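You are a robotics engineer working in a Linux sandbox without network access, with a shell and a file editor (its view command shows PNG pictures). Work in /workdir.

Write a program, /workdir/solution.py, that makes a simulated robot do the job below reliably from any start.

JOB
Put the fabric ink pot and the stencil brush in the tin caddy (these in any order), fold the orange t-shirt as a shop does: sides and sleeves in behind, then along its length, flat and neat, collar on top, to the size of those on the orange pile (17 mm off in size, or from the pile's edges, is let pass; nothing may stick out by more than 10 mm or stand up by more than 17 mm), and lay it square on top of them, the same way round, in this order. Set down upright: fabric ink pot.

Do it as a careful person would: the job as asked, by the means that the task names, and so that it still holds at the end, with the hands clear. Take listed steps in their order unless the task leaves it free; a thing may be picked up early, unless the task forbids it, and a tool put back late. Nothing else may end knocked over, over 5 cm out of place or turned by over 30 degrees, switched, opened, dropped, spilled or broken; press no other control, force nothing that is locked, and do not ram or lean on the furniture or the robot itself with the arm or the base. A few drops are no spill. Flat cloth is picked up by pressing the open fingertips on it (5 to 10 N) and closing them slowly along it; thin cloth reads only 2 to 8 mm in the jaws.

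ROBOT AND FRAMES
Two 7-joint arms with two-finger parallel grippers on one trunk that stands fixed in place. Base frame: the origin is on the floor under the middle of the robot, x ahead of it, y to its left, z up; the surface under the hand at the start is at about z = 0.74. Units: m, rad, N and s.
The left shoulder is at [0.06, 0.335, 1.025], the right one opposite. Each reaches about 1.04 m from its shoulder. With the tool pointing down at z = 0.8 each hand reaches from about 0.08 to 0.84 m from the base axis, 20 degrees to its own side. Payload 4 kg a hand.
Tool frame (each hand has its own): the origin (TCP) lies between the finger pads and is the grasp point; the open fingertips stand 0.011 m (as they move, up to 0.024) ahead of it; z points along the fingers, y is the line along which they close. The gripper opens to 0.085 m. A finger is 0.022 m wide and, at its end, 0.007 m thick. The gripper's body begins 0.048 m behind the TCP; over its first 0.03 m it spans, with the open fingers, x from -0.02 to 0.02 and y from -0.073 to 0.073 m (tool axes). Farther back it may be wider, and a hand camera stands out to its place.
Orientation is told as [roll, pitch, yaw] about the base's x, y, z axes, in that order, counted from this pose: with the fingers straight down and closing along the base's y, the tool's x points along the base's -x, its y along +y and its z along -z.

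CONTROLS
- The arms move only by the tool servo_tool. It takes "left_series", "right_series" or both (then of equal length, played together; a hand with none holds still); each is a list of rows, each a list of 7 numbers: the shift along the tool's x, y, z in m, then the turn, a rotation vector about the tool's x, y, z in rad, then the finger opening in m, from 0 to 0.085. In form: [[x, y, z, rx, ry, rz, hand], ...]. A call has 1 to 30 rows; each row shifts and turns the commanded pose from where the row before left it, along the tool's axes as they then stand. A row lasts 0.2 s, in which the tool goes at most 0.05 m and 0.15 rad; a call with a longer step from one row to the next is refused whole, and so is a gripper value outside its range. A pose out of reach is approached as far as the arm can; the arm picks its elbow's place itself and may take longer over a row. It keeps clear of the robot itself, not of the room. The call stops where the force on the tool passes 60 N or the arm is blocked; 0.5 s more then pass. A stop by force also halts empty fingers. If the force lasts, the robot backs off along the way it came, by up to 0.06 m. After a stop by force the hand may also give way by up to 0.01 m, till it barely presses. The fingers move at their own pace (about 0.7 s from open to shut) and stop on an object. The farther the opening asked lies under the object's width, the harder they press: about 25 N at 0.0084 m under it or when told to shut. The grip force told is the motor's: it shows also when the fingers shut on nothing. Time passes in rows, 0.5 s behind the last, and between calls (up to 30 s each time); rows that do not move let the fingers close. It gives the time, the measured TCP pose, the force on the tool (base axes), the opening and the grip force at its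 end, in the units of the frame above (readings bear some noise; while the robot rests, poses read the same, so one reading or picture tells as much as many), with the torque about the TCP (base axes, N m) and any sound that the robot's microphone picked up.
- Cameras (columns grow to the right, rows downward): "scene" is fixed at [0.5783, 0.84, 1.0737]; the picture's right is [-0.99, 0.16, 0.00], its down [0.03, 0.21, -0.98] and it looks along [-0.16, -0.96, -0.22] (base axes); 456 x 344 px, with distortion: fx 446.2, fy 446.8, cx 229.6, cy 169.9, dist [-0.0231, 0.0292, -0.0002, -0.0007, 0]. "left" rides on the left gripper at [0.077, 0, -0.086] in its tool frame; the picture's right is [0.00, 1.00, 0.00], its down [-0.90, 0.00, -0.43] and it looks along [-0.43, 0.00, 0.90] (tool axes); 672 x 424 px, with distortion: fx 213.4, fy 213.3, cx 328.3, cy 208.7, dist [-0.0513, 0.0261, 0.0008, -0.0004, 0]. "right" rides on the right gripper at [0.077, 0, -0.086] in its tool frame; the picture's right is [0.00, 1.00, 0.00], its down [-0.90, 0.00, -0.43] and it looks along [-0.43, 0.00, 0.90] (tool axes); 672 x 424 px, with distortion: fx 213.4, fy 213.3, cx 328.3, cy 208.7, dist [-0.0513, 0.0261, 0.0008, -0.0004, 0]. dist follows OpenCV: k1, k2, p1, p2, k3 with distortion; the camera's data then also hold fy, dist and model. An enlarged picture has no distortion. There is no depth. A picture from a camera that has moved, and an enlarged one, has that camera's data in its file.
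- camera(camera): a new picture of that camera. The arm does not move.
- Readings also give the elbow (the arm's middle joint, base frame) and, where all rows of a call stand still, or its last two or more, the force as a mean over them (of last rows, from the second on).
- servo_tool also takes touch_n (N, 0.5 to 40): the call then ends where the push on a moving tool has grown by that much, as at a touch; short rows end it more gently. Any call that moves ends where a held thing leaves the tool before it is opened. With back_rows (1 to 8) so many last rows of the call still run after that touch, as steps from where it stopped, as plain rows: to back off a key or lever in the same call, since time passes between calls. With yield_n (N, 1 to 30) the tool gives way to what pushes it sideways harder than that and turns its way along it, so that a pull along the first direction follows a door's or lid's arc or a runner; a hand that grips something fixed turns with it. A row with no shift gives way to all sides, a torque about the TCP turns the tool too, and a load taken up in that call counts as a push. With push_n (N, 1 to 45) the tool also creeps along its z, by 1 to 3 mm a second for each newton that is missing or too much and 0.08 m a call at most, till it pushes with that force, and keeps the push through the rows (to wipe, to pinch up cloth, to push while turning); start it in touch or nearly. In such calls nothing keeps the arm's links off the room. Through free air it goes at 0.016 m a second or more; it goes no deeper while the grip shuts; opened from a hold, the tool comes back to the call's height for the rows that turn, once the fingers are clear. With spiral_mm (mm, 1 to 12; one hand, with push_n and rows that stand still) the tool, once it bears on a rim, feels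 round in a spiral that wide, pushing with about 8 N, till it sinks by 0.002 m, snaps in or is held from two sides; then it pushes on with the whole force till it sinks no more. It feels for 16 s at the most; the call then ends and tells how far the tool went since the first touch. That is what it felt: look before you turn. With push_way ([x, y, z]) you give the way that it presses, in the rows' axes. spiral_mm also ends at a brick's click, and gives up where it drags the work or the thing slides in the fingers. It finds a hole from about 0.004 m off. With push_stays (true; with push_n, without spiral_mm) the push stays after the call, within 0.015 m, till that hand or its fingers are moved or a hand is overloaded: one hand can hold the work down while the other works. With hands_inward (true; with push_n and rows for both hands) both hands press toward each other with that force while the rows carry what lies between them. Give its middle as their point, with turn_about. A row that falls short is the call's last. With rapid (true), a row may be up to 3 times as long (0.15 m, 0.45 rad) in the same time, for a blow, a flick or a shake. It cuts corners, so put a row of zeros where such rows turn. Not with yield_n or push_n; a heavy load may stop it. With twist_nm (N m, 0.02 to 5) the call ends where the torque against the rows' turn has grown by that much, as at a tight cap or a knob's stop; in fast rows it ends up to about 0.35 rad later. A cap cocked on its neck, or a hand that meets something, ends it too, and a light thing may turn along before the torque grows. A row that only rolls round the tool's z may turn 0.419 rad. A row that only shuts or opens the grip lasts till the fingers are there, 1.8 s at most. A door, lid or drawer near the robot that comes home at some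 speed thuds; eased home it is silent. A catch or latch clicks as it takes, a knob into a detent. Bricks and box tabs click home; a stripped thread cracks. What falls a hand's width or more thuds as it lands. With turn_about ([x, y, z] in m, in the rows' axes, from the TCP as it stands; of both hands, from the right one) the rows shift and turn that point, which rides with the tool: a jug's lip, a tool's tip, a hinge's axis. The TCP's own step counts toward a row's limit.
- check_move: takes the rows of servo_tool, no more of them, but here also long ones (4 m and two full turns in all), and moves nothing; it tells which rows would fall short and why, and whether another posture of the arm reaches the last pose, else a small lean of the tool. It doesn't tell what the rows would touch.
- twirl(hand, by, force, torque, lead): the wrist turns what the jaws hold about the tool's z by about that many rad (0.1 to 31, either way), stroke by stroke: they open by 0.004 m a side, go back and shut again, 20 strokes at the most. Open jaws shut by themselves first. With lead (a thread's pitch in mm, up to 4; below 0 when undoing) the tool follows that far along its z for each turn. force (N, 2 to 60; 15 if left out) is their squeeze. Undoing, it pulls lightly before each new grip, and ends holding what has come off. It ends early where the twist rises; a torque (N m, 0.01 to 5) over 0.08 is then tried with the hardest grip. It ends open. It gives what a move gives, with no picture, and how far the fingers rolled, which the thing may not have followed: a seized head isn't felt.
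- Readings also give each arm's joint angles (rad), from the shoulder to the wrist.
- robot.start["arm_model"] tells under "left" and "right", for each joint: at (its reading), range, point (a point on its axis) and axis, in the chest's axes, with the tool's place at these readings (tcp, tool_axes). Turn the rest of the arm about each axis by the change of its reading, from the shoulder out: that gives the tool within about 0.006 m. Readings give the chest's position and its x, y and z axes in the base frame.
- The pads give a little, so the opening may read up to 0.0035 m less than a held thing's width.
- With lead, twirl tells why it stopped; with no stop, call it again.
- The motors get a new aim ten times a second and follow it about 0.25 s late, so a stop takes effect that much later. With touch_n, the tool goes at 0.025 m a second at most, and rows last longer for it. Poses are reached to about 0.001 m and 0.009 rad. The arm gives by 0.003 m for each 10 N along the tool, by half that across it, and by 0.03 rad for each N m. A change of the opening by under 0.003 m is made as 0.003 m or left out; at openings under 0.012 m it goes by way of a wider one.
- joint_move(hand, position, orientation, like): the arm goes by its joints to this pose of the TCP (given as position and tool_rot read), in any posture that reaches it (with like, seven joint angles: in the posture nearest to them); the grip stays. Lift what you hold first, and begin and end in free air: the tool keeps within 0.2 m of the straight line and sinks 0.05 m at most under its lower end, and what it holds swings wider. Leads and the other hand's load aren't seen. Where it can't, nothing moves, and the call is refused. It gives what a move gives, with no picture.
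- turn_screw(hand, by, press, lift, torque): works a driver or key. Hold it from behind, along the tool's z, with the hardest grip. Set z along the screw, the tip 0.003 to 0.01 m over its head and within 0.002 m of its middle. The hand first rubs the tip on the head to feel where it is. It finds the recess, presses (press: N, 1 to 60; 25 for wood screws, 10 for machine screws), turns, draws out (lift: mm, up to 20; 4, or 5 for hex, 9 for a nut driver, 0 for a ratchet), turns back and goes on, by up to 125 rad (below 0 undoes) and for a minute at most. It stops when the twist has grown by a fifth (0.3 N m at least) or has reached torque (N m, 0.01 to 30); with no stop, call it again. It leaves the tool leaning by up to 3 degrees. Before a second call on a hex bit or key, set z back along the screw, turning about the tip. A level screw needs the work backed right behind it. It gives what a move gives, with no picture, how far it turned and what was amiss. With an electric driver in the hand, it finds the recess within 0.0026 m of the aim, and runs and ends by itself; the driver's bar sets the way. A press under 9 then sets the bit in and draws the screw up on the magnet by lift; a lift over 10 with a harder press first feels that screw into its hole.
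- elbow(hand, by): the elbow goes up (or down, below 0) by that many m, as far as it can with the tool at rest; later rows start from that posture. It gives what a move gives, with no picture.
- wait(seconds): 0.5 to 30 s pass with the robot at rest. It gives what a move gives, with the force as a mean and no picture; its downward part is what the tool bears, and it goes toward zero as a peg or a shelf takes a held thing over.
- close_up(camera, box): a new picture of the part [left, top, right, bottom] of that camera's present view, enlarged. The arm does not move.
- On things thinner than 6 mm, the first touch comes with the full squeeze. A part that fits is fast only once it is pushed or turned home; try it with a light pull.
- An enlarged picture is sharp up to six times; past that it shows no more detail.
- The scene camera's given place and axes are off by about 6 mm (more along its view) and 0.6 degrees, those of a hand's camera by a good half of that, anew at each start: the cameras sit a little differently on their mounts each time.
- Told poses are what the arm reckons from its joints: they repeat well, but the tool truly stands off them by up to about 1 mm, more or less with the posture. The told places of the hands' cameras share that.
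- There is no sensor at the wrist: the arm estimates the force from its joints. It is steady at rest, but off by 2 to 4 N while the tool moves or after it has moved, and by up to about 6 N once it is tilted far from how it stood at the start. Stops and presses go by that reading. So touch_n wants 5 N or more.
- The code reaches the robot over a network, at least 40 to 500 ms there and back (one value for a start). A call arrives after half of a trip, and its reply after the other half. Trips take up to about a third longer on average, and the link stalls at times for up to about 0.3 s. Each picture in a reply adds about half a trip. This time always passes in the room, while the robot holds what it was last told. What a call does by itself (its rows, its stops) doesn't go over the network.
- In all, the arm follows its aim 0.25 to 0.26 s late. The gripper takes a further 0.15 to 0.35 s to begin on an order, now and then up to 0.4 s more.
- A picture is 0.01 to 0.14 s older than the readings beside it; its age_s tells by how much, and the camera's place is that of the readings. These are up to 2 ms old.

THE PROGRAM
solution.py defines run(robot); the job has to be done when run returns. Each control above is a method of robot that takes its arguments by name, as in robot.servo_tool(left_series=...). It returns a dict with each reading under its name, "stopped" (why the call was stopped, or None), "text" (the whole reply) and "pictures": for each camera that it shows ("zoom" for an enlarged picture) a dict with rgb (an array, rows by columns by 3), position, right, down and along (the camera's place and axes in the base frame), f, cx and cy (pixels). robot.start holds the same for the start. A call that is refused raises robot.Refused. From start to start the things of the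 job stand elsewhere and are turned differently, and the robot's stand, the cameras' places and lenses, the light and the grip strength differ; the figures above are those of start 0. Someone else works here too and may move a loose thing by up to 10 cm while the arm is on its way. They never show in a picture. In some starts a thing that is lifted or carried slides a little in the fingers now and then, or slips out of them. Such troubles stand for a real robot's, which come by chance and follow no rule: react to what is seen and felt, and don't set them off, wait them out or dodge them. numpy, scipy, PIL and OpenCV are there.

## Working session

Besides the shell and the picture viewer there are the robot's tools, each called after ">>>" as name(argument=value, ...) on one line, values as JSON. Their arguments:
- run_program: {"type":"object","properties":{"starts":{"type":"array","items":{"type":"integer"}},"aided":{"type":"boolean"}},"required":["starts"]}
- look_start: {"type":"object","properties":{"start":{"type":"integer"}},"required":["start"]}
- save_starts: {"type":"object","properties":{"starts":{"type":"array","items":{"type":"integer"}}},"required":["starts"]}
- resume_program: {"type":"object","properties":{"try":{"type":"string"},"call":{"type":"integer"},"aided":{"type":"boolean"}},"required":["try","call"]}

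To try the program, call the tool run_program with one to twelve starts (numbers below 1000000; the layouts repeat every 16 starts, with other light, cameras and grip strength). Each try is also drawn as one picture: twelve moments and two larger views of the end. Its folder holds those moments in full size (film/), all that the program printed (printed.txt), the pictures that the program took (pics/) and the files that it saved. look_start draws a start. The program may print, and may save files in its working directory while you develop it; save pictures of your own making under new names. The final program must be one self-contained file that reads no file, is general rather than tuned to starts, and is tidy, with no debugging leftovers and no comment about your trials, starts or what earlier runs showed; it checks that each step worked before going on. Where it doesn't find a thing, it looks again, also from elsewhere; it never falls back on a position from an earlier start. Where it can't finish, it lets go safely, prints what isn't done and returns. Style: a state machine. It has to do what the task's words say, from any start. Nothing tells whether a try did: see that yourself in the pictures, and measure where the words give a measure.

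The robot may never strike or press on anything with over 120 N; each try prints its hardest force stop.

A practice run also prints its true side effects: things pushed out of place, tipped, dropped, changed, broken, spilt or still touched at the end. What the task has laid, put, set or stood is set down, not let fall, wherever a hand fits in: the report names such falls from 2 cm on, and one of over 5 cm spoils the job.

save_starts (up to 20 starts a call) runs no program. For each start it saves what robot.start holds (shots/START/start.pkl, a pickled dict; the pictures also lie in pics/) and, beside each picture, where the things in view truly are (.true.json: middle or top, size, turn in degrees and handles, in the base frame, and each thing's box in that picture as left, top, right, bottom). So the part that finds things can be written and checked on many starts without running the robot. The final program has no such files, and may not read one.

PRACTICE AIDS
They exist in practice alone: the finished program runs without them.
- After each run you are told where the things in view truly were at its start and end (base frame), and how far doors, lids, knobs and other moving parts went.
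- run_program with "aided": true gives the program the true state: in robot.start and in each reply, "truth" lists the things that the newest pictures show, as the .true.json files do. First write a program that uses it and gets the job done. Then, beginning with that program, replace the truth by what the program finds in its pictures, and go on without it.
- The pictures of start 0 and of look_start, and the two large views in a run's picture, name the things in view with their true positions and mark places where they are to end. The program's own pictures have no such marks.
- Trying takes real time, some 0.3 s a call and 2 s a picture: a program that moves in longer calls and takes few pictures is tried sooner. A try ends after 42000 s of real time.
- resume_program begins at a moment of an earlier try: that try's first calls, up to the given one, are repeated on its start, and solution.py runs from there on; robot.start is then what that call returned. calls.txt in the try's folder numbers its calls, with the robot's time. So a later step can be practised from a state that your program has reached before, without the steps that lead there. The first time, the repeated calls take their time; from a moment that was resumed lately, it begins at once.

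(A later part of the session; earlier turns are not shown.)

```bash
cd /workdir; cat src/p5_job.py
```

```text
# ---------------------------------------------------------------- the job

OUTLOOKS = (                     # where the two cameras look to take in the whole table
    {"left": (0.655, 0.22), "right": (0.655, -0.17)},
    {"left": (0.62, 0.32), "right": (0.70, -0.1)},
    {"left": (0.70, 0.14), "right": (0.62, -0.26)},
)
RESTS = {"left": Aim(np.array([0.53, 0.48, TABLE_Z + 0.3]), hand_axes(), OPEN),
         "right": Aim(np.array([0.6, -0.37, TABLE_Z + 0.38]), hand_axes(), OPEN)}

TRIES_PER_THING = 8
LOW_CARRY = 0.02                 # how high things are carried over the table
HIGH_CARRY = 0.051               # and over the caddy's rim
PILE_NAP = 0.006                 # a folded shirt bears this much above the level of its print

SIDE_PINCH = 0.04                # jaw opening that gathers the shirt's front and back
SIDE_PINCH_READS = 0.0026        # what the jaws read at least when they have both
MIDDLE_PINCH = 0.06              # the same for these and the folded-in sides under them
MIDDLE_PINCH_READS = 0.0048
HEM_INSET = 0.025                # from the hem to the one pinch of a side fold
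COLLAR_INSET = 0.04              # from the collar's tips to the other
BEND_TAKES = 0.022               # of the shirt's length, where it is folded across
NARROWER = (-0.008, -0.008)            # than the pile at the hem and at the collar, as the sides roll out while it hangs
SQUEEZE = 0.022                  # how far each hand comes in while the folded shirt hangs
SPREAD = {"left": 0.064, "right": -0.064}


class Grip(NamedTuple):
    """How a hand takes a pot or brush; it leans about the line along which its jaws close."""
    hand: str
    turn: float
    lean: float

    def aim(self, thing, back=0.0, lift=0.0, opening=None):
        axes = hand_axes(self.turn, self.lean)
        point = thing.point(thing.kind.hold)
        if not thing.upright:
            point = tips_at(np.r_[point[:2], TABLE_Z + 0.003], axes).position
        return {self.hand: Aim(point + lift * UP - back * axes[:, 2], axes, opening)}

    def carried(self, thing, place):
        """The grip and the thing, once the thing is at a frame's place and the hand turned as the frame."""
        frame = replace(place, yaw=thing.frame.yaw + place.yaw - self.turn)
        return self._replace(turn=place.yaw), replace(thing, frame=frame)


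def side_hold(frame, half, u, v, z, turn, tilt=0.0, leans=(0.0, 0.0), opening=None, **more):
    """Both hands on a line along the shirt, `half` from its middle, the left at the collar's end."""
    yaw = frame.yaw + turn
    centre, along = frame.point(u, v, TABLE_Z + z), half * heading(yaw)
    return {"left": tips_at(centre + along, hand_axes(yaw, leans[0], tilt, flipped=True), opening),
            "right": tips_at(centre - along, hand_axes(yaw, leans[1], tilt), opening), **more}


def middle_hold(frame, spread, z, tilt=0.0, squeeze=0.0, leans=(40.0, 12.0), opening=None, **more):
    """Both hands on a line across the shirt (the frame's v); `squeeze`, 0 to 1, brings them together.

    Both lean to the left, the left one more, to clear each other and what stands right of the pile.
    """
    spread = {"left": spread["left"] - SQUEEZE * squeeze, "right": spread["right"] + SQUEEZE * squeeze}
    rise = {"left": 0.002 * squeeze, "right": 0.0}
    return {**{hand: tips_at(frame.point(v=spread[hand], z=z + rise[hand]), hand_axes(frame.yaw - 90, lean, tilt), opening)
               for hand, lean in zip(HANDS, leans)}, **more}


class Job:
    """Each state is a method that does one step, checks it and returns the next state."""

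    def __init__(self, robot):
        self.arms = Arms(robot)
        self.to_fetch = [POT, BRUSH]
        self.to_do = ["fold the t-shirt", "lay it square on the pile"]
        self.tries = self.more_lean = 0
        self.shirt_at = self.shirt = self.pile = self.caddy = None
        self.thing = self.grip = self.floor = None
        self.laid_at = self.fold_line = self.crease = self.spread = self.target = None

    def run(self):
        state = self.survey
        while state:
            try:
                state = state()
            except Trouble as trouble:
                state = self.recover(state, trouble)
        left = [f"put the {kind.name} in the caddy" for kind in self.to_fetch] + self.to_do
        print("Not done: " + "; ".join(left) + "." if left else "The job is done.")

    def recover(self, state, trouble):
        """Lets go safely. A pot or brush is then looked for anew; other trouble ends the job."""
        print(f"{state.__name__}: {trouble}")
        try:
            self.let_go()
        except Trouble as further:
            print(f"let_go: {further}")
            return None
        return self.locate if self.pile and self.to_fetch and self.tries < TRIES_PER_THING else None

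    def let_go(self):
        """Lowers what is held until it is borne, opens, and lifts the hands that are low."""
        arms = self.arms
        arms.call("wait", seconds=1.0)
        holding = [hand for hand in HANDS if arms.holds(hand)]
        if holding:
            drop = min(arms.aim(hand).position[2] for hand in holding) - TABLE_Z - TIP_AHEAD
            arms.feel({hand: Aim(arms.aim(hand).position - drop * UP) for hand in holding}, force=7)
        low = [hand for hand in HANDS if arms.aim(hand).position[2] < TABLE_Z + 0.14]
        if low or holding:
            self.open_and_withdraw(set(low + holding))

    def open_and_withdraw(self, hands):
        arms = self.arms
        arms.move({hand: Aim(opening=min(OPEN, max(arms.asked[hand], arms.width(hand) + 0.012))) for hand in hands})
        arms.move({hand: Aim(arms.aim(hand).position - 0.11 * arms.aim(hand).axes[:, 2]) for hand in hands}, step=0.025)

    # -- looking

    def outlook(self, places):
        for hand in sorted(HANDS, key=lambda hand: self.arms.aim(hand).position[2]):
            self.arms.swing(hand, camera_over(places[hand], 0.53, lean=12))
        return [self.arms.look(hand) for hand in HANDS]

    def cloth_from_above(self, point, z=CLOTH_Z, **camera):
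        """The outline of the cloth at a point; if it is not all seen, it is looked at from elsewhere."""
        for shift in (0.0, 0.025, -0.025):
            self.arms.move({"right": camera_over(point[:2] + [shift, -abs(shift)], **camera)})
            outline = self.arms.look("right").cloth_at(point, z)
            if outline is not None:
                return outline
        raise Trouble("the cloth is not wholly in view")

    def survey(self):
        """Finds the shirt, the pile and the caddy, and trues the cameras on the shirt."""
        arms = self.arms
        for places in OUTLOOKS:
            views = self.outlook(places)
            patches = [convex(outline) for outline, _ in views[1].cloth_outlines(CLOTH_Z) if area(outline) > 0.015]
            self.caddy = find_caddy(views[1], Frame(*places["right"]), 0.35)
            if len(patches) >= 2 and self.caddy:
                break
        else:
            raise Trouble("the t-shirt, the pile and the caddy are not all found")
        self.shirt_at, pile_at = ((patch.min(0) + patch.max(0)) / 2 for patch in patches[:2])

        arms.swing("left", RESTS["left"])
        arms.move({"right": camera_over(self.shirt_at - [0.1, 0.05], 0.34, turn=-80)})
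        views.append(arms.look("right"))
        arms.move(*({"right": camera_over(self.shirt_at - [0.08, 0], 0.34, turn)} for turn in (0, 90)))
        views.append(arms.look("right"))
        arms.mounts, disagreement = fit_mounts(views, patches[0])
        if disagreement > 0.0015:
            raise Trouble("the cameras' pictures do not agree")

        arms.swing("right", camera_over(pile_at + [0, 0.16], 0.38))
        aside = arms.look("right")
        arms.move({"right": camera_over(pile_at, 0.38)})
        level = height_of_cloth(arms.look("right"), aside, patches[1])
        outline = self.cloth_from_above(pile_at, level - 0.004, height=0.38)
        self.pile = measure_stack(outline, 0.0, level + PILE_NAP)
        return self.locate

    # -- the pot and the brush

    def in_caddy(self, thing):
        return self.caddy.distance(thing.point()) < -CADDY_WALL - 0.008 and (thing.upright or thing.kind is not POT)

    def locate(self):
        kind = self.to_fetch[0]
        self.tries += 1
        for places in OUTLOOKS:
            self.thing = find_thing(kind, self.outlook(places), self.shirt_at, 0.55)
            if self.thing:
                return self.next_thing if self.in_caddy(self.thing) else self.approach
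        raise Trouble(f"the {kind.name} is not found")

    def choose_grip(self):
        """The right hand, which reaches the caddy, if it reaches the thing too; else the left."""
        thing = self.thing
        if thing.kind is POT and not thing.upright:
            raise Trouble("the pot lies on its side")
        for hand in reversed(HANDS):
            facing = azimuth(thing.point() - self.arms.shoulder(hand))
            if not thing.upright:
                choices = [(wrap(thing.frame.yaw - facing, 180) + facing, 15)]
            elif self.pile.distance(thing.point()) < 0.1:
                choices = [(self.pile.frame.yaw + 90, 15)]
            else:
                choices = [(facing, lean) for lean in (15, 30, 40)]
            for grip in (Grip(hand, *choice) for choice in choices):
                if all(self.arms.reaches(hand, grip.aim(thing, back, lift)[hand]) for back, lift in ((0.14, 0), (0, 0.03))):
                    return grip
        raise Trouble(f"the {thing.kind.name} is out of reach")

    def approach(self):
        """Comes near in two steps and looks at each, as the thing may have been moved."""
        arms, kind = self.arms, self.thing.kind
        for _ in range(4):
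            self.grip = self.choose_grip()
            idle = next(hand for hand in HANDS if hand != self.grip.hand)
            arms.swing(idle, RESTS[idle], elbow_out=-5)
            arms.swing(self.grip.hand, self.grip.aim(self.thing, 0.14)[self.grip.hand], -20 if idle == "left" else 0)
            for back in (0.12, 0.06):
                arms.move(self.grip.aim(self.thing, back, opening=2 * kind.radius + 0.027))
                seen = find_thing(kind, [arms.look(self.grip.hand)], self.thing.point(), 0.13, self.thing.upright)
                if seen is None:
                    raise Trouble(f"the {kind.name} is not where it was")
                shift = np.linalg.norm(seen.point(kind.hold) - self.thing.point(kind.hold))
                turn = 0.0 if seen.upright else wrap(seen.frame.yaw - self.thing.frame.yaw, 180)
                self.thing, self.grip = seen, self.grip._replace(turn=self.grip.turn + turn)
                if shift > 0.02 or abs(turn) > 20:
                    break
            else:
                return self.take
            arms.move({self.grip.hand: Aim(arms.aim(self.grip.hand).position + (0.14 - back) * UP)})
        raise Trouble(f"the {kind.name} does not stay in one place")

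    def take(self):
        arms, hand, kind = self.arms, self.grip.hand, self.thing.kind
        arms.move(self.grip.aim(self.thing, back=0.055))
        if arms.feel(self.grip.aim(self.thing), force=10) > 0.008:
            raise Trouble(f"something is in the way at the {kind.name}")
        arms.move({**self.grip.aim(self.thing)}, jaws(2 * kind.radius - 0.012, [hand], rows=3))
        if abs(arms.width(hand) - 2 * kind.radius) > 0.007:
            raise Trouble(f"the jaws have not closed on the {kind.name}")
        return self.carry_to_caddy if hand == "right" else self.carry_across

    def carry(self, place, *lifts):
        """Takes the thing straight to a place, low unless the pile or the caddy is in the way."""
        way = np.linspace(self.thing.point(), place.point(), 20)
        room = min(panel.distance(point) for panel in (self.pile, self.caddy) for point in way)
        lift = LOW_CARRY if room > self.thing.kind.radius + 0.008 else HIGH_CARRY
        start = self.grip.aim(self.thing, lift=lift)
        self.grip, self.thing = self.grip.carried(self.thing, place)
        self.arms.move(start, *(self.grip.aim(self.thing, lift=height) for height in (lift, *lifts)), step=0.03)
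        if not self.arms.holds(self.grip.hand):
            raise Trouble(f"the {self.thing.kind.name} has slipped from the hand")

    def carry_across(self):
        """Brings the thing to the bare table beside the pile, where the right hand reaches it."""
        self.carry(self.pile.frame.moved(-0.02, self.pile.width / 2 + 0.049, turn=-25))
        self.floor = TABLE_Z
        return self.set_down

    def carry_to_caddy(self):
        beside = self.pile.frame.local(self.caddy.frame.point())[0] - 0.055, self.pile.width / 2 + 0.06
        self.carry(self.pile.frame.moved(*beside), HIGH_CARRY)
        self.caddy = find_caddy(self.arms.look("right"), self.caddy.frame, 0.11) or self.caddy
        if self.thing.kind is POT:
            place = self.caddy.frame.moved(0.018, -0.034)
        elif self.thing.upright:
            place = self.caddy.frame.moved(0.022, 0.036)
        else:
            place = self.caddy.frame.moved(0.0, 0.031, turn=38)
        self.carry(place)
        self.floor = CADDY_FLOOR_Z
        return self.set_down

    def set_down(self):
        """Lowers the thing until it is borne and lets go of it; not if it is borne too high up."""
        below = self.grip.aim(self.thing, lift=self.floor - TABLE_Z - 0.005)
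        if all(self.arms.feel(below, force) > 0.02 for force in (6, 9)):
            if self.floor == TABLE_Z:
                raise Trouble("something is in the way on the table")
            return self.carry_across
        self.open_and_withdraw([self.grip.hand])
        return self.check_caddy if self.floor > TABLE_Z else self.locate

    def check_caddy(self):
        self.arms.move({"right": camera_over(self.caddy.frame.point(), 0.3)})
        view = self.arms.look("right")
        seen = find_thing(self.thing.kind, [view], self.thing.point(), 0.04, self.thing.upright)
        return self.next_thing if seen and self.in_caddy(seen) else self.locate

    def next_thing(self):
        self.to_fetch.pop(0)
        self.tries = 0
        return self.locate if self.to_fetch else self.pinch_first_side

    # -- the shirt

    def pinch(self, hold, height, opening, reads, force):
        """Presses the open fingertips on the cloth and shuts them, again where they catch too little.

        `hold` gives the station of both hands for a height over the table.
        """
        arms, hands = self.arms, HANDS
        for wider in (0.0, 0.006, 0.012):
            def only(z, **more):
                return {**{hand: hold(z)[hand]._replace(opening=opening + wider) for hand in hands}, **more}

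            arms.move(only(height + 0.04), only(height, step=0.02))
            arms.press(jaws(opening + wider, hands, rows=2), jaws(0.0, hands, rows=3), force=force)
            hands = [hand for hand in hands if arms.width(hand) < reads]
            if not hands:
                return
            arms.press(jaws(opening + wider, hands, rows=4), force=force)      # smooths out what was gathered
        raise Trouble("the fingers do not catch all the layers of the cloth")

    def check_held(self):
        if not all(self.arms.holds(hand) for hand in HANDS):
            raise Trouble("the cloth has slipped from a hand")

    def side_hold(self, frame, *station, **more):
        return side_hold(frame, (self.shirt.length - HEM_INSET - COLLAR_INSET) / 2, *station, **more)

    def strip_shape(self):
        """The mean width of the shirt with its sides folded in, and the angle between its edges."""
        return self.pile.width - np.mean(NARROWER), np.degrees((NARROWER[1] - NARROWER[0]) / self.shirt.length)

    def pinch_first_side(self):
        """Pinches the line of the left fold at the hem and at the shoulder."""
        arms = self.arms
        arms.swing("left", RESTS["left"])
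        point, camera = self.shirt_at - [0, 0.06], {"height": 0.55, "lean": 15}
        arms.swing("right", camera_over(point, **camera))
        self.shirt = measure_shirt(self.cloth_from_above(point, **camera))
        if self.shirt is None or abs(wrap(self.shirt.frame.yaw - self.pile.frame.yaw)) > 30:
            raise Trouble("the t-shirt does not lie open with its collar away from the robot")
        width, taper = self.strip_shape()
        self.fold_line = self.shirt.frame.moved((HEM_INSET - COLLAR_INSET) / 2, width / 2 + 0.001, -taper / 2)

        def hold(z):
            return self.side_hold(self.fold_line, 0, 0, z, 0, leans=(25 + self.more_lean, 10 + self.more_lean))

        while self.more_lean < 10 and not arms.reaches("left", hold(0.11)["left"]):
            self.more_lean += 5
        arms.swing("right", RESTS["right"])
        arms.swing("left", hold(0.11)["left"], elbow_out=30)
        arms.swing("right", hold(0.11)["right"], elbow_out=5)
        self.pinch(hold, 0.007, SIDE_PINCH, SIDE_PINCH_READS, force=7)
        return self.fold_first_side

    def fold_first_side(self):
        """Hangs the shirt from that line, turns it crosswise and lays it face up on its folded-in side."""
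        hem = self.shirt.foot

        def hold(u, v, z, turn=90, tilt=-10, leans=(10, 0), **more):
            return self.side_hold(hem, u, v, z, turn, tilt, leans, **more)

        rising = [hold(*station, np.add(leans, self.more_lean)) for *station, leans in (
            (0.205, 0.035, 0.14, 12, 0, (25, 10)), (0.195, 0.02, 0.2, 28, -6, (22, 10)),
            (0.185, 0.005, 0.26, 45, -12, (20, 10)), (0.185, 0.0, 0.31, 60, -21, (18, 8)),
            (0.185, -0.005, 0.36, 75, -30, (15, 5)))]
        self.arms.move(*rising, hold(0.265, -0.01, 0.375, tilt=-40), hold(0.42, -0.01, 0.35, tilt=-42), step=0.03)
        self.check_held()
        self.arms.move(*(hold(u, -0.01, z, tilt=tilt) for u, z, tilt in (
            (0.4, 0.335, -42), (0.26, 0.16, -42), (0.19, 0.1, -42), (0.11, 0.08, -35), (0.05, 0.05, -25), (0.02, 0.017, -10))), step=0.028)
        self.arms.move(jaws(0.022), hold(0.01, -0.01, 0.07, step=0.02), hold(0.08, 0.03, 0.2, tilt=0),
                       {"left": hold(0.08, 0.16, 0.26, tilt=0, opening=OPEN)["left"]})
        self.laid_at = hem.moved(0.105, -0.01, turn=90)
        return self.pinch_second_side

    def pinch_second_side(self):
        """Pinches the line that lies the pile's width beyond the first fold."""
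        outline = self.cloth_from_above(self.laid_at.point(v=-0.06), height=0.47, lean=12)
        offset, slope = side_line(outline, self.laid_at, 1, (-0.18, 0.16))
        edge = self.laid_at.moved(v=offset, turn=np.degrees(slope))
        u, v = edge.local(outline).T
        hem = np.median(u[(u < -0.1) & (v < -0.02) & (v > -self.pile.width)])
        if abs(slope) > 0.1 or v.max() > 0.02 or abs(u.max() - hem - self.shirt.length) > 0.03:
            raise Trouble("the first side is not folded in neatly")
        width, taper = self.strip_shape()
        self.fold_line = edge.moved(hem + (self.shirt.length + HEM_INSET - COLLAR_INSET) / 2, 0.001 - width, taper)

        def hold(z):
            return self.side_hold(self.fold_line, 0, 0, z, 0)

        self.arms.move({"right": hold(0.2)["right"]}, hold(0.12))
        self.pinch(hold, 0.007, SIDE_PINCH, SIDE_PINCH_READS, force=7)
        return self.fold_second_side

    def fold_second_side(self):
        """Lifts that line until the side hangs free, and lays it back with the side drawn under."""
        def hold(v, z, tilt=0, u=0, **more):
            return self.side_hold(self.fold_line, u, v, z, 0, tilt, **more)

        self.arms.move(hold(0.05, 0.11), hold(0.13, 0.16), hold(0.18, 0.165), hold(0.165, 0.15),
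                       hold(0.04, 0.045, 10), hold(0.005, 0.017, 12), step=0.023)
        self.check_held()
        self.arms.move(jaws(0.022), hold(-0.005, 0.07, 12, step=0.02), hold(0.09, 0.2, u=0.04),
                       {"left": hold(0.11, 0.26, u=0.17, opening=OPEN)["left"]})
        self.laid_at = self.fold_line.moved(v=self.pile.width / 2)
        return self.pinch_middle

    def pinch_middle(self):
        """Pinches all the layers of the strip on the line where it is to be folded across."""
        arms = self.arms
        strip = measure_strip(self.cloth_from_above(self.laid_at.point(), CLOTH_Z + 0.005, height=0.34), self.laid_at.yaw)
        if abs(strip.width - self.strip_shape()[0]) > 0.02 or abs(strip.length - self.shirt.length) > 0.03:
            raise Trouble("the sides are not folded in neatly")
        self.crease = strip.foot.moved(u=self.shirt.length - self.pile.length - BEND_TAKES)

        def hold(z):
            return middle_hold(self.crease, SPREAD, TABLE_Z + z)

        left = arms.aim("left")
        arms.move({"left": Aim(axes=about("z", 90) @ left.axes), "right": Aim(self.crease.point(-0.14, -0.06, TABLE_Z + 0.22))})
        for hand, aside, elbow_out in (("left", 0.14, 25), ("right", -0.14, 15)):
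            aim = hold(0.14)[hand]
            arms.swing(hand, aim._replace(position=aim.position + aside * heading(self.crease.yaw)), elbow_out)
        arms.move({**jaws(MIDDLE_PINCH, rows=4)}, hold(0.11))
        self.pinch(hold, 0.011, MIDDLE_PINCH, MIDDLE_PINCH_READS, force=8)
        self.spread = {hand: self.crease.local(arms.fingertips(hand))[1] for hand in HANDS}
        return self.hang_over_pile

    def hang_over_pile(self):
        """Lifts the strip, so that its halves hang back to back, and turns it collar side away."""
        start, end = self.crease, self.pile.frame.moved(u=0.12)
        turn = wrap(end.yaw - start.yaw)
        stations = []
        for x_share, y_share, turned, height, tilt, squeeze in (
                (0.0, 0.0, 0.06, 0.12, 0, 0.2), (0.0, 0.0, 0.22, 0.18, 2, 0.6), (0.0, 0.03, 0.4, 0.235, 5, 1.0),
                (0.08, 0.05, 0.61, 0.27, 10, 1.0), (0.2, 0.21, 0.82, 0.29, 15, 1.0), (0.52, 0.56, 1.0, 0.295, 22, 1.0)):
            frame = Frame(start.x + x_share * (end.x - start.x), start.y + y_share * (end.y - start.y), start.yaw + turned * turn)
            leans = (40 + 8 * min(1.0, 1.5 * squeeze), 12 - 9 * squeeze)
            stations.append(middle_hold(frame, self.spread, TABLE_Z + height, tilt, squeeze, leans))
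        self.target = self.pile.frame
        self.arms.move(*stations, self.over_pile(0.12, 0.248, 32, 1.0, (48, 3)))
        self.check_held()
        return self.lay_on_pile

    def over_pile(self, u, height, tilt, squeeze=0.0, leans=(43, 12), **more):
        return middle_hold(self.target.moved(u=u), self.spread, self.pile.top + height, tilt, squeeze, leans, **more)

    def lay_on_pile(self):
        """Lets the open end down at the pile's far end and draws the fold to its near end."""
        fold = 0.0165 - self.pile.length / 2
        self.arms.move(self.over_pile(0.12, 0.218, 32, 1.0, (48, 3)), self.over_pile(0.064, 0.163, 24, 0.8, (46, 5)),
                       self.over_pile(fold + 0.025, 0.043, 17, 0.1), self.over_pile(fold, 0.02, 15), step=0.028)
        self.check_held()
        return self.release

    def release(self):
        """Lets go, and pats down the fold where it was pinched."""
        fold = 0.0165 - self.pile.length / 2

        def pat(height, **more):
            return self.over_pile(fold + 0.008, height, 10, -0.012 / SQUEEZE, (48, 21), opening=0.02, **more)

        self.arms.move(jaws(0.03), self.over_pile(fold - 0.023, 0.073, 15, step=0.02), pat(0.073), pat(0.023, step=0.02))
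        self.arms.press(jaws(0.02, rows=2), force=10)
        self.arms.move(pat(0.08))
        self.to_do.remove("fold the t-shirt")
        return self.inspect

    def inspect(self):
        """With the hands clear, measures the folded shirt against the pile under it."""
        self.arms.move({"left": tips_at(self.pile.frame.point(-0.04, 0.45, TABLE_Z + 0.22), hand_axes(-90, 25), OPEN),
                        "right": camera_over(self.pile.frame.point(), 0.36, turn=-90)})
        outline = self.cloth_from_above(self.pile.frame.point(), self.pile.top + 0.012, height=0.41)
        if max(self.pile.distance(point) for point in convex(outline)) > 0.017:
            raise Trouble("the t-shirt stands out over the pile")
        self.to_do.remove("lay it square on the pile")
        return None


def run(robot):
    Job(robot).run()
```

```bash
cd /workdir; cat src/p1_base.py src/p4_arms.py
```

```text
"""Put the ink pot and the stencil brush in the caddy, fold the t-shirt and lay it on the pile.

The job is a state machine (class Job). All places come from the hand cameras.
Lengths are in metres. Angles are in degrees, except where the robot reads or is told them.
"""
from dataclasses import dataclass, replace
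from typing import NamedTuple

import cv2
import numpy as np
from scipy.optimize import least_squares, minimize
from scipy.spatial import cKDTree
from scipy.spatial.transform import Rotation

HANDS = ("left", "right")
TABLE_Z = 0.74
CLOTH_Z = TABLE_Z + 0.005                    # top of the shirt as it lies open
OPEN = 0.085
TIP_AHEAD = 0.0225                           # fingertips ahead of the TCP, jaws nearly shut
FINGER_HALF_WIDTH = 0.011
CAMERA_IN_TOOL = np.array([0.077, 0.0, -0.086])
FINGERS_DOWN = np.diag([-1.0, 1.0, -1.0])    # tool axes at roll = pitch = yaw = 0
UP = np.array([0.0, 0.0, 1.0])


class Trouble(Exception):
    """A step did not work."""


# ---------------------------------------------------------------- geometry

def about(axis, angle):
    return Rotation.from_euler(axis, angle, degrees=True).as_matrix()


def heading(angle):
    return about("z", angle)[:, 0]


def azimuth(vector):
    return float(np.degrees(np.arctan2(vector[1], vector[0])))


def wrap(angle, period=360.0):
    return (angle + period / 2) % period - period / 2


def hand_axes(turn=0.0, lean=0.0, tilt=0.0, flipped=False):
    """Tool axes with the fingers down and the camera on the side that `turn` points to.

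    The hand leans back from that side by `lean` (about the line along which the jaws close) and
    sideways by `tilt`. `flipped` puts the camera on the side that the hand leans to.
    """
    spin = about("z", 0 if flipped else 180)
    return about("z", turn) @ about("x", tilt) @ about("y", -lean) @ spin @ FINGERS_DOWN


@dataclass(frozen=True)
class Frame:
    """A place and a direction on the table: u runs along the direction, v to the left of it."""
    x: float
    y: float
    yaw: float = 0.0

    def point(self, u=0.0, v=0.0, z=0.0):
        return np.array([self.x, self.y, z]) + about("z", self.yaw) @ [u, v, 0.0]

    def moved(self, u=0.0, v=0.0, turn=0.0):
        x, y, _ = self.point(u, v)
        return Frame(x, y, self.yaw + turn)

    def local(self, points):
        return (np.asarray(points)[..., :2] - [self.x, self.y]) @ about("z", self.yaw)[:2, :2]

    def grid(self, us, vs, z):
        """Points of the base frame for all pairs of u (rows) and v (columns)."""
        axes = about("z", self.yaw)
        return self.point(z=z) + us[:, None, None] * axes[:, 0] + vs[None, :, None] * axes[:, 1]


def robust_line(s, t):
    """Offset and slope of the line t = offset + slope * s, with little regard for outliers."""
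    fit = least_squares(lambda c: c[0] + c[1] * s - t, [np.median(t), 0.0], loss="soft_l1", f_scale=0.001)
    return fit.x


# ---------------------------------------------------------------- the arms

class Aim(NamedTuple):
    """Where a hand is to go; what is None stays as it is."""
    position: np.ndarray = None
    axes: np.ndarray = None
    opening: float = None


def tips_at(point, axes, opening=None):
    """The aim that brings the fingertips to a point; a leaning finger's lower corner to its level."""
    corner = FINGER_HALF_WIDTH * abs(axes[2, 0])
    return Aim(point + corner * UP - TIP_AHEAD * axes[:, 2], axes, opening)


def camera_over(point, height, turn=0.0, lean=5.5):
    """The aim that centres the part of a hand's picture that is clear of the fingers on a point.

    With the usual lean the camera then stands right over the point; with more it stands back.
    """
    axes = hand_axes(turn, lean)
    back = height * (np.tan(np.radians(19.5 + lean)) - np.tan(np.radians(30.5 - lean))) / 2
    camera = np.array([point[0], point[1], TABLE_Z + height]) - back * heading(turn)
    return Aim(camera - axes @ CAMERA_IN_TOOL, axes, OPEN)


def jaws(opening, hands=HANDS, rows=1):
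    return {**{hand: Aim(opening=opening) for hand in hands}, "rows": rows}


class Arms:
    """Moves the hands through stations: dicts of an Aim for each hand, and maybe "step" or "rows"."""

    def __init__(self, robot):
        self.robot = robot
        self.readings = dict(robot.start)
        self.asked = {hand: min(OPEN, robot.start[hand + "_grip_width"]) for hand in HANDS}
        self.mounts = {hand: np.zeros(6) for hand in HANDS}

    def call(self, control, **arguments):
        try:
            reply = getattr(self.robot, control)(**arguments)
        except self.robot.Refused as refusal:
            raise Trouble(f"{control} was refused: {refusal}") from refusal
        self.readings.update(reply)
        return reply

    def aim(self, hand):
        """The hand as it stands."""
        axes = Rotation.from_euler("xyz", self.readings[hand + "_tool_rot"]).as_matrix() @ FINGERS_DOWN
        return Aim(np.array(self.readings[hand + "_position"], float), axes, self.asked[hand])

    def fingertips(self, hand):
        position, axes, _ = self.aim(hand)
        return position + TIP_AHEAD * axes[:, 2]

    def width(self, hand):
        return self.readings[hand + "_grip_width"]

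    def holds(self, hand):
        return self.width(hand) > self.asked[hand] + 0.002

    def look(self, hand):
        picture = self.call("camera", camera=hand)["pictures"][hand]
        return View(hand, picture, self.width(hand), self.mounts[hand])

    def poses_through(self, stations, step):
        """For each row, the aims of the hands that the stations name."""
        now = {hand: self.aim(hand) for hand in HANDS if any(hand in station for station in stations)}
        poses = []
        for station in stations:
            goal = {hand: Aim(*(old if new is None else new for old, new in zip(aim, station.get(hand, Aim()))))
                    for hand, aim in now.items()}
            turns = {hand: Rotation.from_matrix(now[hand].axes.T @ goal[hand].axes).as_rotvec() for hand in now}
            needs = [np.linalg.norm(goal[hand].position - now[hand].position) / station.get("step", step) for hand in now]
            needs += [np.linalg.norm(turn) / 0.13 for turn in turns.values()]
            count = max(station.get("rows", 1), int(np.ceil(max(needs) - 1e-6)))
            for share in np.arange(1, count + 1) / count:
                poses.append({hand: Aim(aim.position + share * (goal[hand].position - aim.position),
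                                        aim.axes @ Rotation.from_rotvec(share * turns[hand]).as_matrix(),
                                        aim.opening + share * (goal[hand].opening - aim.opening))
                              for hand, aim in now.items()})
            now = goal
        return poses

    def play(self, poses, **options):
        """Sends the poses as rows. Returns why the robot stopped, or None."""
        last = {hand: self.aim(hand) for hand in poses[0]}
        for first in range(0, len(poses), 30):
            series = {hand + "_series": [] for hand in last}
            for pose in poses[first:first + 30]:
                for hand, aim in pose.items():
                    shift = last[hand].axes.T @ (aim.position - last[hand].position)
                    turn = Rotation.from_matrix(last[hand].axes.T @ aim.axes).as_rotvec()
                    self.asked[hand] = float(np.clip(aim.opening, 0.0, OPEN))
                    series[hand + "_series"].append([*shift.tolist(), *turn.tolist(), self.asked[hand]])
                    last[hand] = aim
            stopped = self.call("servo_tool", **series, **options)["stopped"]
            if stopped:
                return stopped
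        return None

    def miss(self, pose):
        return max(np.linalg.norm(self.aim(hand).position - aim.position) for hand, aim in pose.items())

    def move(self, *stations, step=0.04):
        """Goes through the stations and comes to rest at the last."""
        poses = self.poses_through((*stations, {"rows": 2}), step)
        stopped = self.play(poses)
        if stopped or self.miss(poses[-1]) > 0.015:
            raise Trouble(stopped or "a hand did not get where it was sent")

    def feel(self, station, force):
        """Goes slowly toward a station until a hand touches something. Returns the way that is left."""
        poses = self.poses_through([station], 0.005)
        self.play(poses, touch_n=force)
        return self.miss(poses[-1])

    def press(self, *stations, force):
        stopped = self.play(self.poses_through(stations, 0.04), push_n=force)
        if stopped:
            raise Trouble(stopped)

    def forward(self, hand, angles):
        """The TCP, the tool's axes and a point on each joint, at these joint angles."""
        model = self.robot.start["arm_model"][hand]
        axes, shift, joints = np.eye(3), np.array(self.robot.start["chest position"], float), []
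        for angle, at, point, axis in zip(angles, model["at"], np.array(model["point"]), np.array(model["axis"])):
            joints.append(axes @ point + shift)
            turn = cv2.Rodrigues(axis * (angle - at))[0]
            shift, axes = shift + axes @ (point - turn @ point), axes @ turn
        return axes @ model["tcp"] + shift, axes @ np.array(model["tool_axes"]).T, np.array(joints)

    def shoulder(self, hand):
        return self.forward(hand, self.readings[hand + "_joint angles"])[2][1]

    def reaches(self, hand, aim):
        """Whether the wrist can stand where this aim needs it with the elbow still bent."""
        tcp, _, joints = self.forward(hand, self.readings[hand + "_joint angles"])
        shoulder, elbow, wrist = joints[[1, 3, 5]]
        needed = aim.position - np.linalg.norm(tcp - wrist) * aim.axes[:, 2]
        return np.linalg.norm(needed - shoulder) < np.linalg.norm(elbow - shoulder) + np.linalg.norm(wrist - elbow) - 0.03

    def swing(self, hand, aim, elbow_out=0.0):
        """Goes to an aim by the joints, in the elbow-up posture, swivelled outward by `elbow_out`."""
        if self.miss({hand: aim}) < 0.002:
            return
        swivel = np.radians(elbow_out if hand == "left" else -elbow_out)

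        def error(angles):
            tcp, axes, joints = self.forward(hand, angles)
            reach = (joints[5] - joints[1]) / np.linalg.norm(joints[5] - joints[1])
            side = np.cross(UP, reach) / np.linalg.norm(np.cross(UP, reach))
            elbow = joints[3] - joints[1]
            return np.r_[tcp - aim.position, 0.3 * cv2.Rodrigues(axes.T @ aim.axes)[0].ravel(),
                         0.1 * (np.arctan2(elbow @ side, elbow @ np.cross(reach, side)) - swivel)]

        limits = [-3, -2.1, -3, 0.05, -3, 0.02, -6], [3, 2.1, 3, 2.5, 3, 2.0, 6]
        like = wrap(least_squares(error, [0, 0.7, 0, 1.4, 0, 1.0, 0], bounds=limits, max_nfev=60).x, 2 * np.pi)
        orientation = Rotation.from_matrix(aim.axes @ FINGERS_DOWN).as_euler("xyz")
        stopped = self.call("joint_move", hand=hand, position=aim.position.tolist(),
                            orientation=orientation.tolist(), like=like.tolist())["stopped"]
        if stopped or self.miss({hand: aim}) > 0.015:
            raise Trouble(stopped or "a hand did not get where it was sent")
```

```bash
cd /workdir; cat src/p2_view.py src/p3_find.py
```

```text
# ---------------------------------------------------------------- pictures

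FINGER_SLOPE = 0.09      # below this slope of a ray, the hand's own fingers stand in the picture
PALM_SLOPE = 0.5         # and below this one the gap between them ends


class View:
    """A hand camera's picture, its pixels sorted by colour, and its place in the base frame."""

    def __init__(self, hand, picture, opening, mount):
        self.hand = hand
        self.mount = mount
        self.told_position = np.array(picture["position"], float)
        self.told_axes = np.column_stack([picture["right"], picture["down"], picture["along"]])
        self.focal = np.array([picture["f"], picture.get("fy", picture["f"])], float)
        self.centre = np.array([picture["cx"], picture["cy"]], float)
        self.dist = np.array(picture.get("dist", np.zeros(5)), float)

        rgb = cv2.GaussianBlur(np.asarray(picture["rgb"], np.float32), (0, 0), 0.8) + 6
        red, green, blue = np.moveaxis(rgb, 2, 0)
        rows, columns = np.indices(red.shape)
        across = np.abs(columns - self.centre[0]) / self.focal[0]
        below = (rows - self.centre[1]) / self.focal[1]
        between_fingers = (across < opening / 0.24 - 0.06) & (below < PALM_SLOPE)
        self.clear = (below < FINGER_SLOPE) | between_fingers

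        self.redness = np.log(red / green)
        warmth = np.log(red / blue)
        cloth = (self.redness > 0.36) & (warmth > 0.8) & self.clear
        seen = cloth.sum() > 500
        self.cloth_redness = np.median(self.redness[cloth]) - 0.18 if seen else 0.32
        cloth_green = np.median(green[cloth]) if seen else 0.65 * np.median(green[self.clear])
        shade = np.log(green / cloth_green)
        blue = (warmth < -0.2) & self.clear
        beside_blue = cv2.dilate(blue.astype(np.uint8), np.ones((5, 5), np.uint8)) > 0
        dark = (warmth < 0.45) & (shade < -0.3) & self.clear
        self.masks = {
            "blue": blue,
            "bluish": ((warmth < -0.1) | (beside_blue & (warmth < 0.12)) | (dark & (warmth < 0.2))) & self.clear,
            "dark": dark & ~beside_blue,
            "grey": (warmth < 0.24) & (shade < 0.5) & self.clear,
            "warm": (warmth > 0.27) & self.clear,
        }

    def pose(self, mount=None):
        """The camera's place and axes, with the turn and shift on its mount allowed for."""
        mount = self.mount if mount is None else mount
        return self.told_position + self.told_axes @ mount[3:], self.told_axes @ cv2.Rodrigues(mount[:3])[0]

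    def project(self, points):
        position, axes = self.pose()
        seen = (np.asarray(points) - position) @ axes
        x, y = np.moveaxis(seen[..., :2] / np.maximum(seen[..., 2:], 1e-3), -1, 0)
        k1, k2, p1, p2, k3 = self.dist
        r2 = np.minimum(x * x + y * y, 6.0)
        gain = 1 + r2 * (k1 + r2 * (k2 + r2 * k3))
        bent = [x * gain + 2 * p1 * x * y + p2 * (r2 + 2 * x * x), y * gain + p1 * (r2 + 2 * y * y) + 2 * p2 * x * y]
        return np.clip(np.stack(bent, -1) * self.focal + self.centre, -5000, 5000)

    def ground(self, pixels, z, mount=None):
        """Where the rays of these pixels meet the level z."""
        position, axes = self.pose(mount)
        bent = ((np.asarray(pixels, float) - self.centre) / self.focal).reshape(-1, 1, 2)
        slopes = cv2.undistortPoints(bent, np.eye(3), self.dist).reshape(-1, 2)
        rays = np.column_stack([slopes, np.ones(len(slopes))]) @ axes.T
        return position + rays * ((z - position[2]) / np.minimum(rays[:, 2], -1e-3))[:, None]

    def sample(self, image, points):
        """The values of a picture-sized array at a grid of points; zero outside the picture."""
        pixels = self.project(points).astype(np.float32)
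        return cv2.remap(image.astype(np.float32), pixels[..., 0], pixels[..., 1], cv2.INTER_LINEAR)

    def cloth_outlines(self, z):
        """The orange patches, largest first, as (outline at level z, whether it is wholly in view)."""
        scale = 3
        fine = cv2.resize(self.redness * self.clear, None, fx=scale, fy=scale, interpolation=cv2.INTER_LINEAR)
        inner = cv2.erode(self.clear.astype(np.uint8), np.ones((5, 5), np.uint8), borderValue=0)
        patches = []
        for rough in contours(fine > self.cloth_redness):
            inside = cv2.fillPoly(np.zeros(fine.shape, np.uint8), [rough], 1) > 0
            level = np.median(fine[inside & (fine > self.cloth_redness)]) - 0.17      # leaves out its shadow
            for pixels in contours(inside & (fine > level)):
                whole = inner[pixels[:, 1] // scale, pixels[:, 0] // scale].all()
                patches.append((self.ground((pixels + 0.5) / scale - 0.5, z)[:, :2], whole))
        return sorted(patches, key=lambda patch: -area(patch[0]))

    def cloth_at(self, point, z):
        """The outline of the orange patch with its middle near this point, if it is wholly in view."""
        for outline, whole in self.cloth_outlines(z):
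            if whole and np.linalg.norm(middle(convex(outline)) - point[:2]) < 0.1:
                return outline
        return None


def contours(mask):
    """The pixels round each large patch of a mask."""
    mask = cv2.morphologyEx(mask.astype(np.uint8), cv2.MORPH_OPEN, np.ones((5, 5), np.uint8))
    return [line[:, 0] for line in cv2.findContours(mask, cv2.RETR_EXTERNAL, cv2.CHAIN_APPROX_NONE)[0] if len(line) > 300]


def area(outline):
    return cv2.contourArea(outline.astype(np.float32))


def middle(outline):
    moments = cv2.moments(outline.astype(np.float32))
    return np.array([moments["m10"], moments["m01"]]) / moments["m00"]


def convex(outline):
    """The convex hull of an outline, with a point at every millimetre."""
    corners = cv2.convexHull(outline.astype(np.float32))[:, 0].astype(float)
    return np.vstack([np.linspace(a, b, int(np.linalg.norm(b - a) / 0.001) + 1, endpoint=False)
                      for a, b in zip(corners, np.roll(corners, -1, axis=0))])


def match_features(first, second, outline, z, patch=20, reach=30):
    """Pairs of pixels in two views that show the same spots of the cloth inside an outline."""
    step, margin = 0.001, (patch + reach + 8) * 0.001
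    low, high = outline.min(0) - margin, outline.max(0) + margin
    points = Frame(0, 0).grid(np.arange(low[0], high[0], step), np.arange(low[1], high[1], step), z)
    plans = [view.sample(np.minimum(view.redness, view.cloth_redness + 0.12), points) for view in (first, second)]
    box = np.ones((2 * patch + 3,) * 2, np.uint8)
    usable = [cv2.erode((view.sample(view.clear, points) > 0.99).astype(np.uint8), box) for view in (first, second)]
    region = np.zeros(points.shape[:2], np.uint8)
    cv2.fillPoly(region, [np.round((outline - low) / step)[:, ::-1].astype(np.int32)], 1)
    region = cv2.dilate(region, np.ones((7, 7), np.uint8)) & usable[0]
    corners = cv2.goodFeaturesToTrack(plans[0], 60, 0.03, 12, mask=region, blockSize=15)
    here, there = [], []
    for column, row in [] if corners is None else corners[:, 0].astype(int):
        template = plans[0][row - patch:row + patch + 1, column - patch:column + patch + 1]
        size = patch + reach
        score = cv2.matchTemplate(plans[1][row - size:row + size + 1, column - size:column + size + 1],
                                  template, cv2.TM_CCOEFF_NORMED)
        i, j = np.unravel_index(score.argmax(), score.shape)
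        if score[i, j] > 0.85 and 0 < min(i, j) and max(i, j) < 2 * reach and usable[1][row + i - reach, column + j - reach]:
            shift = [i - reach + peak_offset(score[i - 1:i + 2, j]), j - reach + peak_offset(score[i, j - 1:j + 2]), 0]
            here.append(points[row, column])
            there.append(points[row, column] + step * np.array(shift))
    return first.project(np.reshape(here, (-1, 3))), second.project(np.reshape(there, (-1, 3)))


def peak_offset(three):
    return 0.5 * (three[0] - three[2]) / min(three[0] - 2 * three[1] + three[2], -1e-9)


def fit_mounts(views, outline):
    """How each camera truly sits on its mount, such that all views agree on the flat shirt.

    Returns the corrections by hand and the disagreement that is left.
    """
    pairs = [(a, b, *match_features(a, b, outline, CLOTH_Z)) for i, a in enumerate(views) for b in views[i + 1:]]
    pairs = [pair for pair in pairs if len(pair[2]) >= 5]
    if len(pairs) < len(views):
        raise Trouble("too little of the shirt is seen to true the cameras")
    spread = np.tile([0.006] * 3 + [0.0035] * 3, 2)

    def mounts_of(x):
        return dict(zip(HANDS, np.split(x * spread, 2)))

    def gaps(x):
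        mounts = mounts_of(x)
        return np.concatenate([(a.ground(p, CLOTH_Z, mounts[a.hand]) - b.ground(q, CLOTH_Z, mounts[b.hand]))[:, :2].ravel()
                               for a, b, p, q in pairs])

    fit = least_squares(lambda x: np.r_[gaps(x) / 0.001, x], np.zeros(12), loss="soft_l1")
    return mounts_of(fit.x), float(np.median(np.abs(gaps(fit.x))))


def height_of_cloth(first, second, outline):
    """The level at which two views agree best on the cloth inside an outline."""
    centre, half = middle(outline), 0.42 * np.ptp(outline, axis=0)
    spans = [np.arange(-h, h, 0.002) for h in half]

    def likeness(z):
        points = Frame(*centre).grid(*spans, z)
        both = np.minimum(first.sample(first.clear, points), second.sample(second.clear, points)) > 0.99
        if both.mean() < 0.5:
            return 0.0
        return np.corrcoef(*(view.sample(view.redness, points)[both] for view in (first, second)))[0, 1]

    level = max(np.arange(TABLE_Z, TABLE_Z + 0.12, 0.001), key=likeness)
    if likeness(level) < 0.7:
        raise Trouble("the top of the pile is not seen from two sides")
    return float(level)


# ---------------------------------------------------------------- the shirt, the pile and the caddy

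@dataclass(frozen=True)
class Panel:
    """A flat thing: its frame lies in its middle, with u along its length."""
    frame: Frame
    length: float
    width: float
    top: float = CLOTH_Z

    @property
    def foot(self):
        """Its frame, moved to the middle of the end where u is least."""
        return self.frame.moved(u=-self.length / 2)

    def distance(self, point):
        """How far a point lies outside it, seen from above; below zero inside."""
        return float(np.max(np.abs(self.frame.local(point)) - [self.length / 2, self.width / 2]))


def measure_shirt(outline):
    """The open shirt as a panel as wide as its body, with u from the hem to the collar."""
    points = outline[::3]
    tree = cKDTree(outline)
    centre = Frame(*middle(outline))

    def lopsidedness(x):
        frame = centre.moved(turn=x[0]).moved(v=x[1] / 100)
        mirrored = frame.local(points) * [1, -1] @ about("z", frame.yaw)[:2, :2].T + [frame.x, frame.y]
        return np.minimum(tree.query(mirrored)[0], 0.02).mean()

    rough = min(range(-90, 90, 3), key=lambda turn: lopsidedness([turn, 0]))
    fit = minimize(lopsidedness, [rough, 0], method="Nelder-Mead",
                   options={"initial_simplex": [[rough, 0], [rough + 1, 0], [rough, 0.3]], "xatol": 0.01})
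    frame = centre.moved(turn=fit.x[0]).moved(v=fit.x[1] / 100)
    u, v = frame.local(outline).T
    if u[np.abs(v).argmax()] < 0:            # the sleeves are at the collar's end
        frame, u, v = frame.moved(turn=180), -u, -v
    hem = np.median(u[(u < 0) & (np.abs(v) < 0.1)])
    body = (u > hem + 0.02) & (u < hem + 0.15)
    shirt = Panel(frame.moved(u=(hem + u.max()) / 2), u.max() - hem, 2 * np.median(np.abs(v[body])))
    return shirt if fit.fun < 0.005 and 0.3 < shirt.length < 0.6 and np.ptp(v) > shirt.width + 0.05 else None


def side_line(outline, frame, side, span):
    """The edge on one side (1 left, -1 right) of a frame's u axis as a line v = offset + slope * u."""
    u, v = frame.local(outline).T
    chosen = (u > span[0]) & (u < span[1]) & (side * v > 0)
    if chosen.sum() < 20:
        raise Trouble("an edge of the cloth is not where it should be")
    return robust_line(u[chosen], v[chosen])


def midline(outline, yaw):
    """A frame on the line midway between the side edges of folded cloth, and the width there."""
    frame = Frame(*middle(outline), yaw)
    for _ in range(2):
        u = frame.local(outline)[:, 0]
        left, right = (side_line(outline, frame, side, (u.min() + 0.025, u.max() - 0.04)) for side in (1, -1))
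        frame = frame.moved(v=(left[0] + right[0]) / 2, turn=np.degrees(left[1] + right[1]) / 2)
    return frame, left[0] - right[0]


def measure_strip(outline, yaw):
    """The shirt with both sides folded in, with u from the hem to the collar."""
    frame, width = midline(outline, yaw)
    u, v = frame.local(outline).T
    hem = np.median(u[(u < 0) & (np.abs(v) < 0.4 * width)])
    return Panel(frame.moved(u=(hem + u.max()) / 2), u.max() - hem, width)


def measure_stack(outline, yaw, top):
    """The box round a folded shirt, whose print may reach its edge; u runs about along `yaw`."""
    outline = convex(outline)
    frame, _ = midline(outline, yaw)
    seen = frame.local(outline)
    return Panel(frame.moved(*(seen.min(0) + seen.max(0)) / 2), *np.ptp(seen, axis=0), top)


CADDY = Panel(Frame(0, 0), length=0.12, width=0.17, top=TABLE_Z + 0.03)
CADDY_FLOOR_Z = TABLE_Z + 0.003
CADDY_WALL = 0.007


def find_caddy(view, near, reach):
    """The grey rectangle of the caddy's size with wood around it, within `reach` of a frame."""
    step, border = 0.002, 0.014
    inside = np.ones((round(CADDY.length / step), round(CADDY.width / step)), np.float32)
    inside = np.pad(inside, round(border / step))
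    ring = 1 - inside
    span = np.arange(-reach - 0.1, reach + 0.1, step)

    def best_at(turn):
        frame = Frame(near.x, near.y, turn)
        points = frame.grid(span, span, CADDY.top)
        grey, wood, clear = (view.sample(mask, points) for mask in (view.masks["grey"], view.masks["warm"], view.clear))

        def total(image, kernel):
            return cv2.matchTemplate(image, kernel, cv2.TM_CCORR) / kernel.sum()

        filled = total(clear - 2 * wood, inside) / np.maximum(total(clear, inside), 0.6)
        framed = total(wood - grey, ring) / np.maximum(total(clear, ring), 0.5)
        score = (filled + framed) / 2 * (total(grey, inside) > 0.25)
        i, j = np.unravel_index(score.argmax(), score.shape)
        offset = span[0] + step * (np.array([i, j]) + (np.array(inside.shape) - 1) / 2)
        return score[i, j], frame.moved(*offset)

    def best_of(turns):
        return max((best_at(turn) for turn in turns), key=lambda found: found[0])

    score, frame = best_of(best_of(range(-90, 90, 10))[1].yaw + np.arange(-6, 7, 1.5))
    return replace(CADDY, frame=frame) if score > 0.6 else None


# ---------------------------------------------------------------- the pot and the brush

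@dataclass(frozen=True)
class Kind:
    """A round thing, known in a picture by one part of one colour."""
    name: str
    height: float
    radius: float
    core: str                # the View's mask that shows the core of that part
    colour: str              # and the one that shows all of it
    profile: tuple           # that part: (distance from the thing's middle along its axis, radius)
    hold: float              # where along its axis it is gripped


POT = Kind("fabric ink pot", 0.052, 0.024, "dark", "dark", ((0.015, 0.0235), (0.026, 0.0235)), 0.012)
BRUSH = Kind("stencil brush", 0.094, 0.012, "blue", "bluish",
             ((-0.006, 0.011), (0.012, 0.012), (0.043, 0.008), (0.047, 0.005)), 0.012)


@dataclass(frozen=True)
class Thing:
    """A pot or brush on the table. When it lies, the frame's u runs from its foot to its top."""
    kind: Kind
    frame: Frame
    upright: bool

    def point(self, along=0.0):
        if self.upright:
            return self.frame.point(z=TABLE_Z + self.kind.height / 2 + along)
        return self.frame.point(u=along, z=TABLE_Z + self.kind.radius)

    def surface(self):
        """Points all over the coloured part."""
        angles = np.linspace(0, 2 * np.pi, 20, endpoint=False)[:, None]
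        first = heading(self.frame.yaw) if self.upright else UP
        circle = np.cos(angles) * first + np.sin(angles) * heading(self.frame.yaw + 90)
        return np.vstack([self.point(along) + radius * circle for along, radius in self.kind.profile])


def agreement(thing, view):
    """Overlap (0 to 1) of the thing's coloured part with that colour in the picture."""
    hull = cv2.convexHull(view.project(thing.surface()).astype(np.float32))[:, 0]
    border = 0.2 * np.sqrt(area(hull)) + 2
    low = np.maximum(hull.min(0) - border, 0).astype(int)
    high = np.minimum(hull.max(0) + border + 1, view.clear.shape[::-1]).astype(int)
    if (high - low).min() < 4:
        return 0.0
    size, scale = high - low, 4
    fine = np.zeros(size[::-1] * scale, np.uint8)
    cv2.fillConvexPoly(fine, np.round(((hull - low + 0.5) * scale - 0.5) * 16).astype(np.int32), 255, shift=4)
    window = np.s_[low[1]:high[1], low[0]:high[0]]
    model = cv2.resize(fine, tuple(map(int, size)), interpolation=cv2.INTER_AREA) / 255 * view.clear[window]
    if model.sum() < 0.6 * area(hull) + 1:
        return 0.0
    seen = view.masks[thing.kind.colour][window]
    return np.minimum(model, seen).sum() / np.maximum(model, seen).sum()


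def mean_agreement(thing, views):
    """The agreement in the two views that show the thing best."""
    return np.mean(sorted(agreement(thing, view) for view in views)[-2:])


def guesses(kind, view):
    """For each patch of the right colour and about the right size, the poses that could show so."""
    mask = cv2.morphologyEx(view.masks[kind.core].astype(np.uint8), cv2.MORPH_OPEN, np.ones((3, 3), np.uint8))
    _, _, stats, centres = cv2.connectedComponentsWithStats(mask)
    along = np.mean([ring[0] for ring in kind.profile])
    for size, centre in zip(stats[1:, cv2.CC_STAT_AREA], centres[1:]):
        for upright, yaw in [(True, 0)] + [(False, yaw) for yaw in range(0, 360, 20)]:
            offset = Thing(kind, Frame(0, 0, yaw), upright).point(along)
            x, y, _ = view.ground([centre], offset[2])[0] - offset
            thing = Thing(kind, Frame(x, y, yaw), upright)
            if not 0.25 < size / (area(cv2.convexHull(view.project(thing.surface()).astype(np.float32))) + 1) < 4:
                break
            yield thing


def settle(thing, views):
    """The pose near this one that agrees best with the views."""
    def posed(x):
        turn = 0 if thing.upright else 3 * x[2]
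        return replace(thing, frame=thing.frame.moved(x[0] / 1000, x[1] / 1000, turn))

    fit = minimize(lambda x: -mean_agreement(posed(x), views), np.zeros(3), method="Nelder-Mead",
                   options={"initial_simplex": np.vstack([np.zeros(3), 3 * np.eye(3)]), "xatol": 0.2, "fatol": 0.002})
    return -fit.fun, posed(fit.x)


def find_thing(kind, views, near, reach, upright=None):
    """The pot or brush within `reach` of a point, as all these views show it; None if they don't."""
    found = [thing for view in views for thing in guesses(kind, view)
             if np.linalg.norm(thing.point()[:2] - near[:2]) < reach and upright in (None, thing.upright)]
    found.sort(key=lambda thing: -mean_agreement(thing, views))
    best = [thing for thing in found if thing.upright][:2] + [thing for thing in found if not thing.upright][:4]
    score, thing = max((settle(thing, views) for thing in best), key=lambda fit: fit[0], default=(0, None))
    return thing if score > 0.55 else None
```

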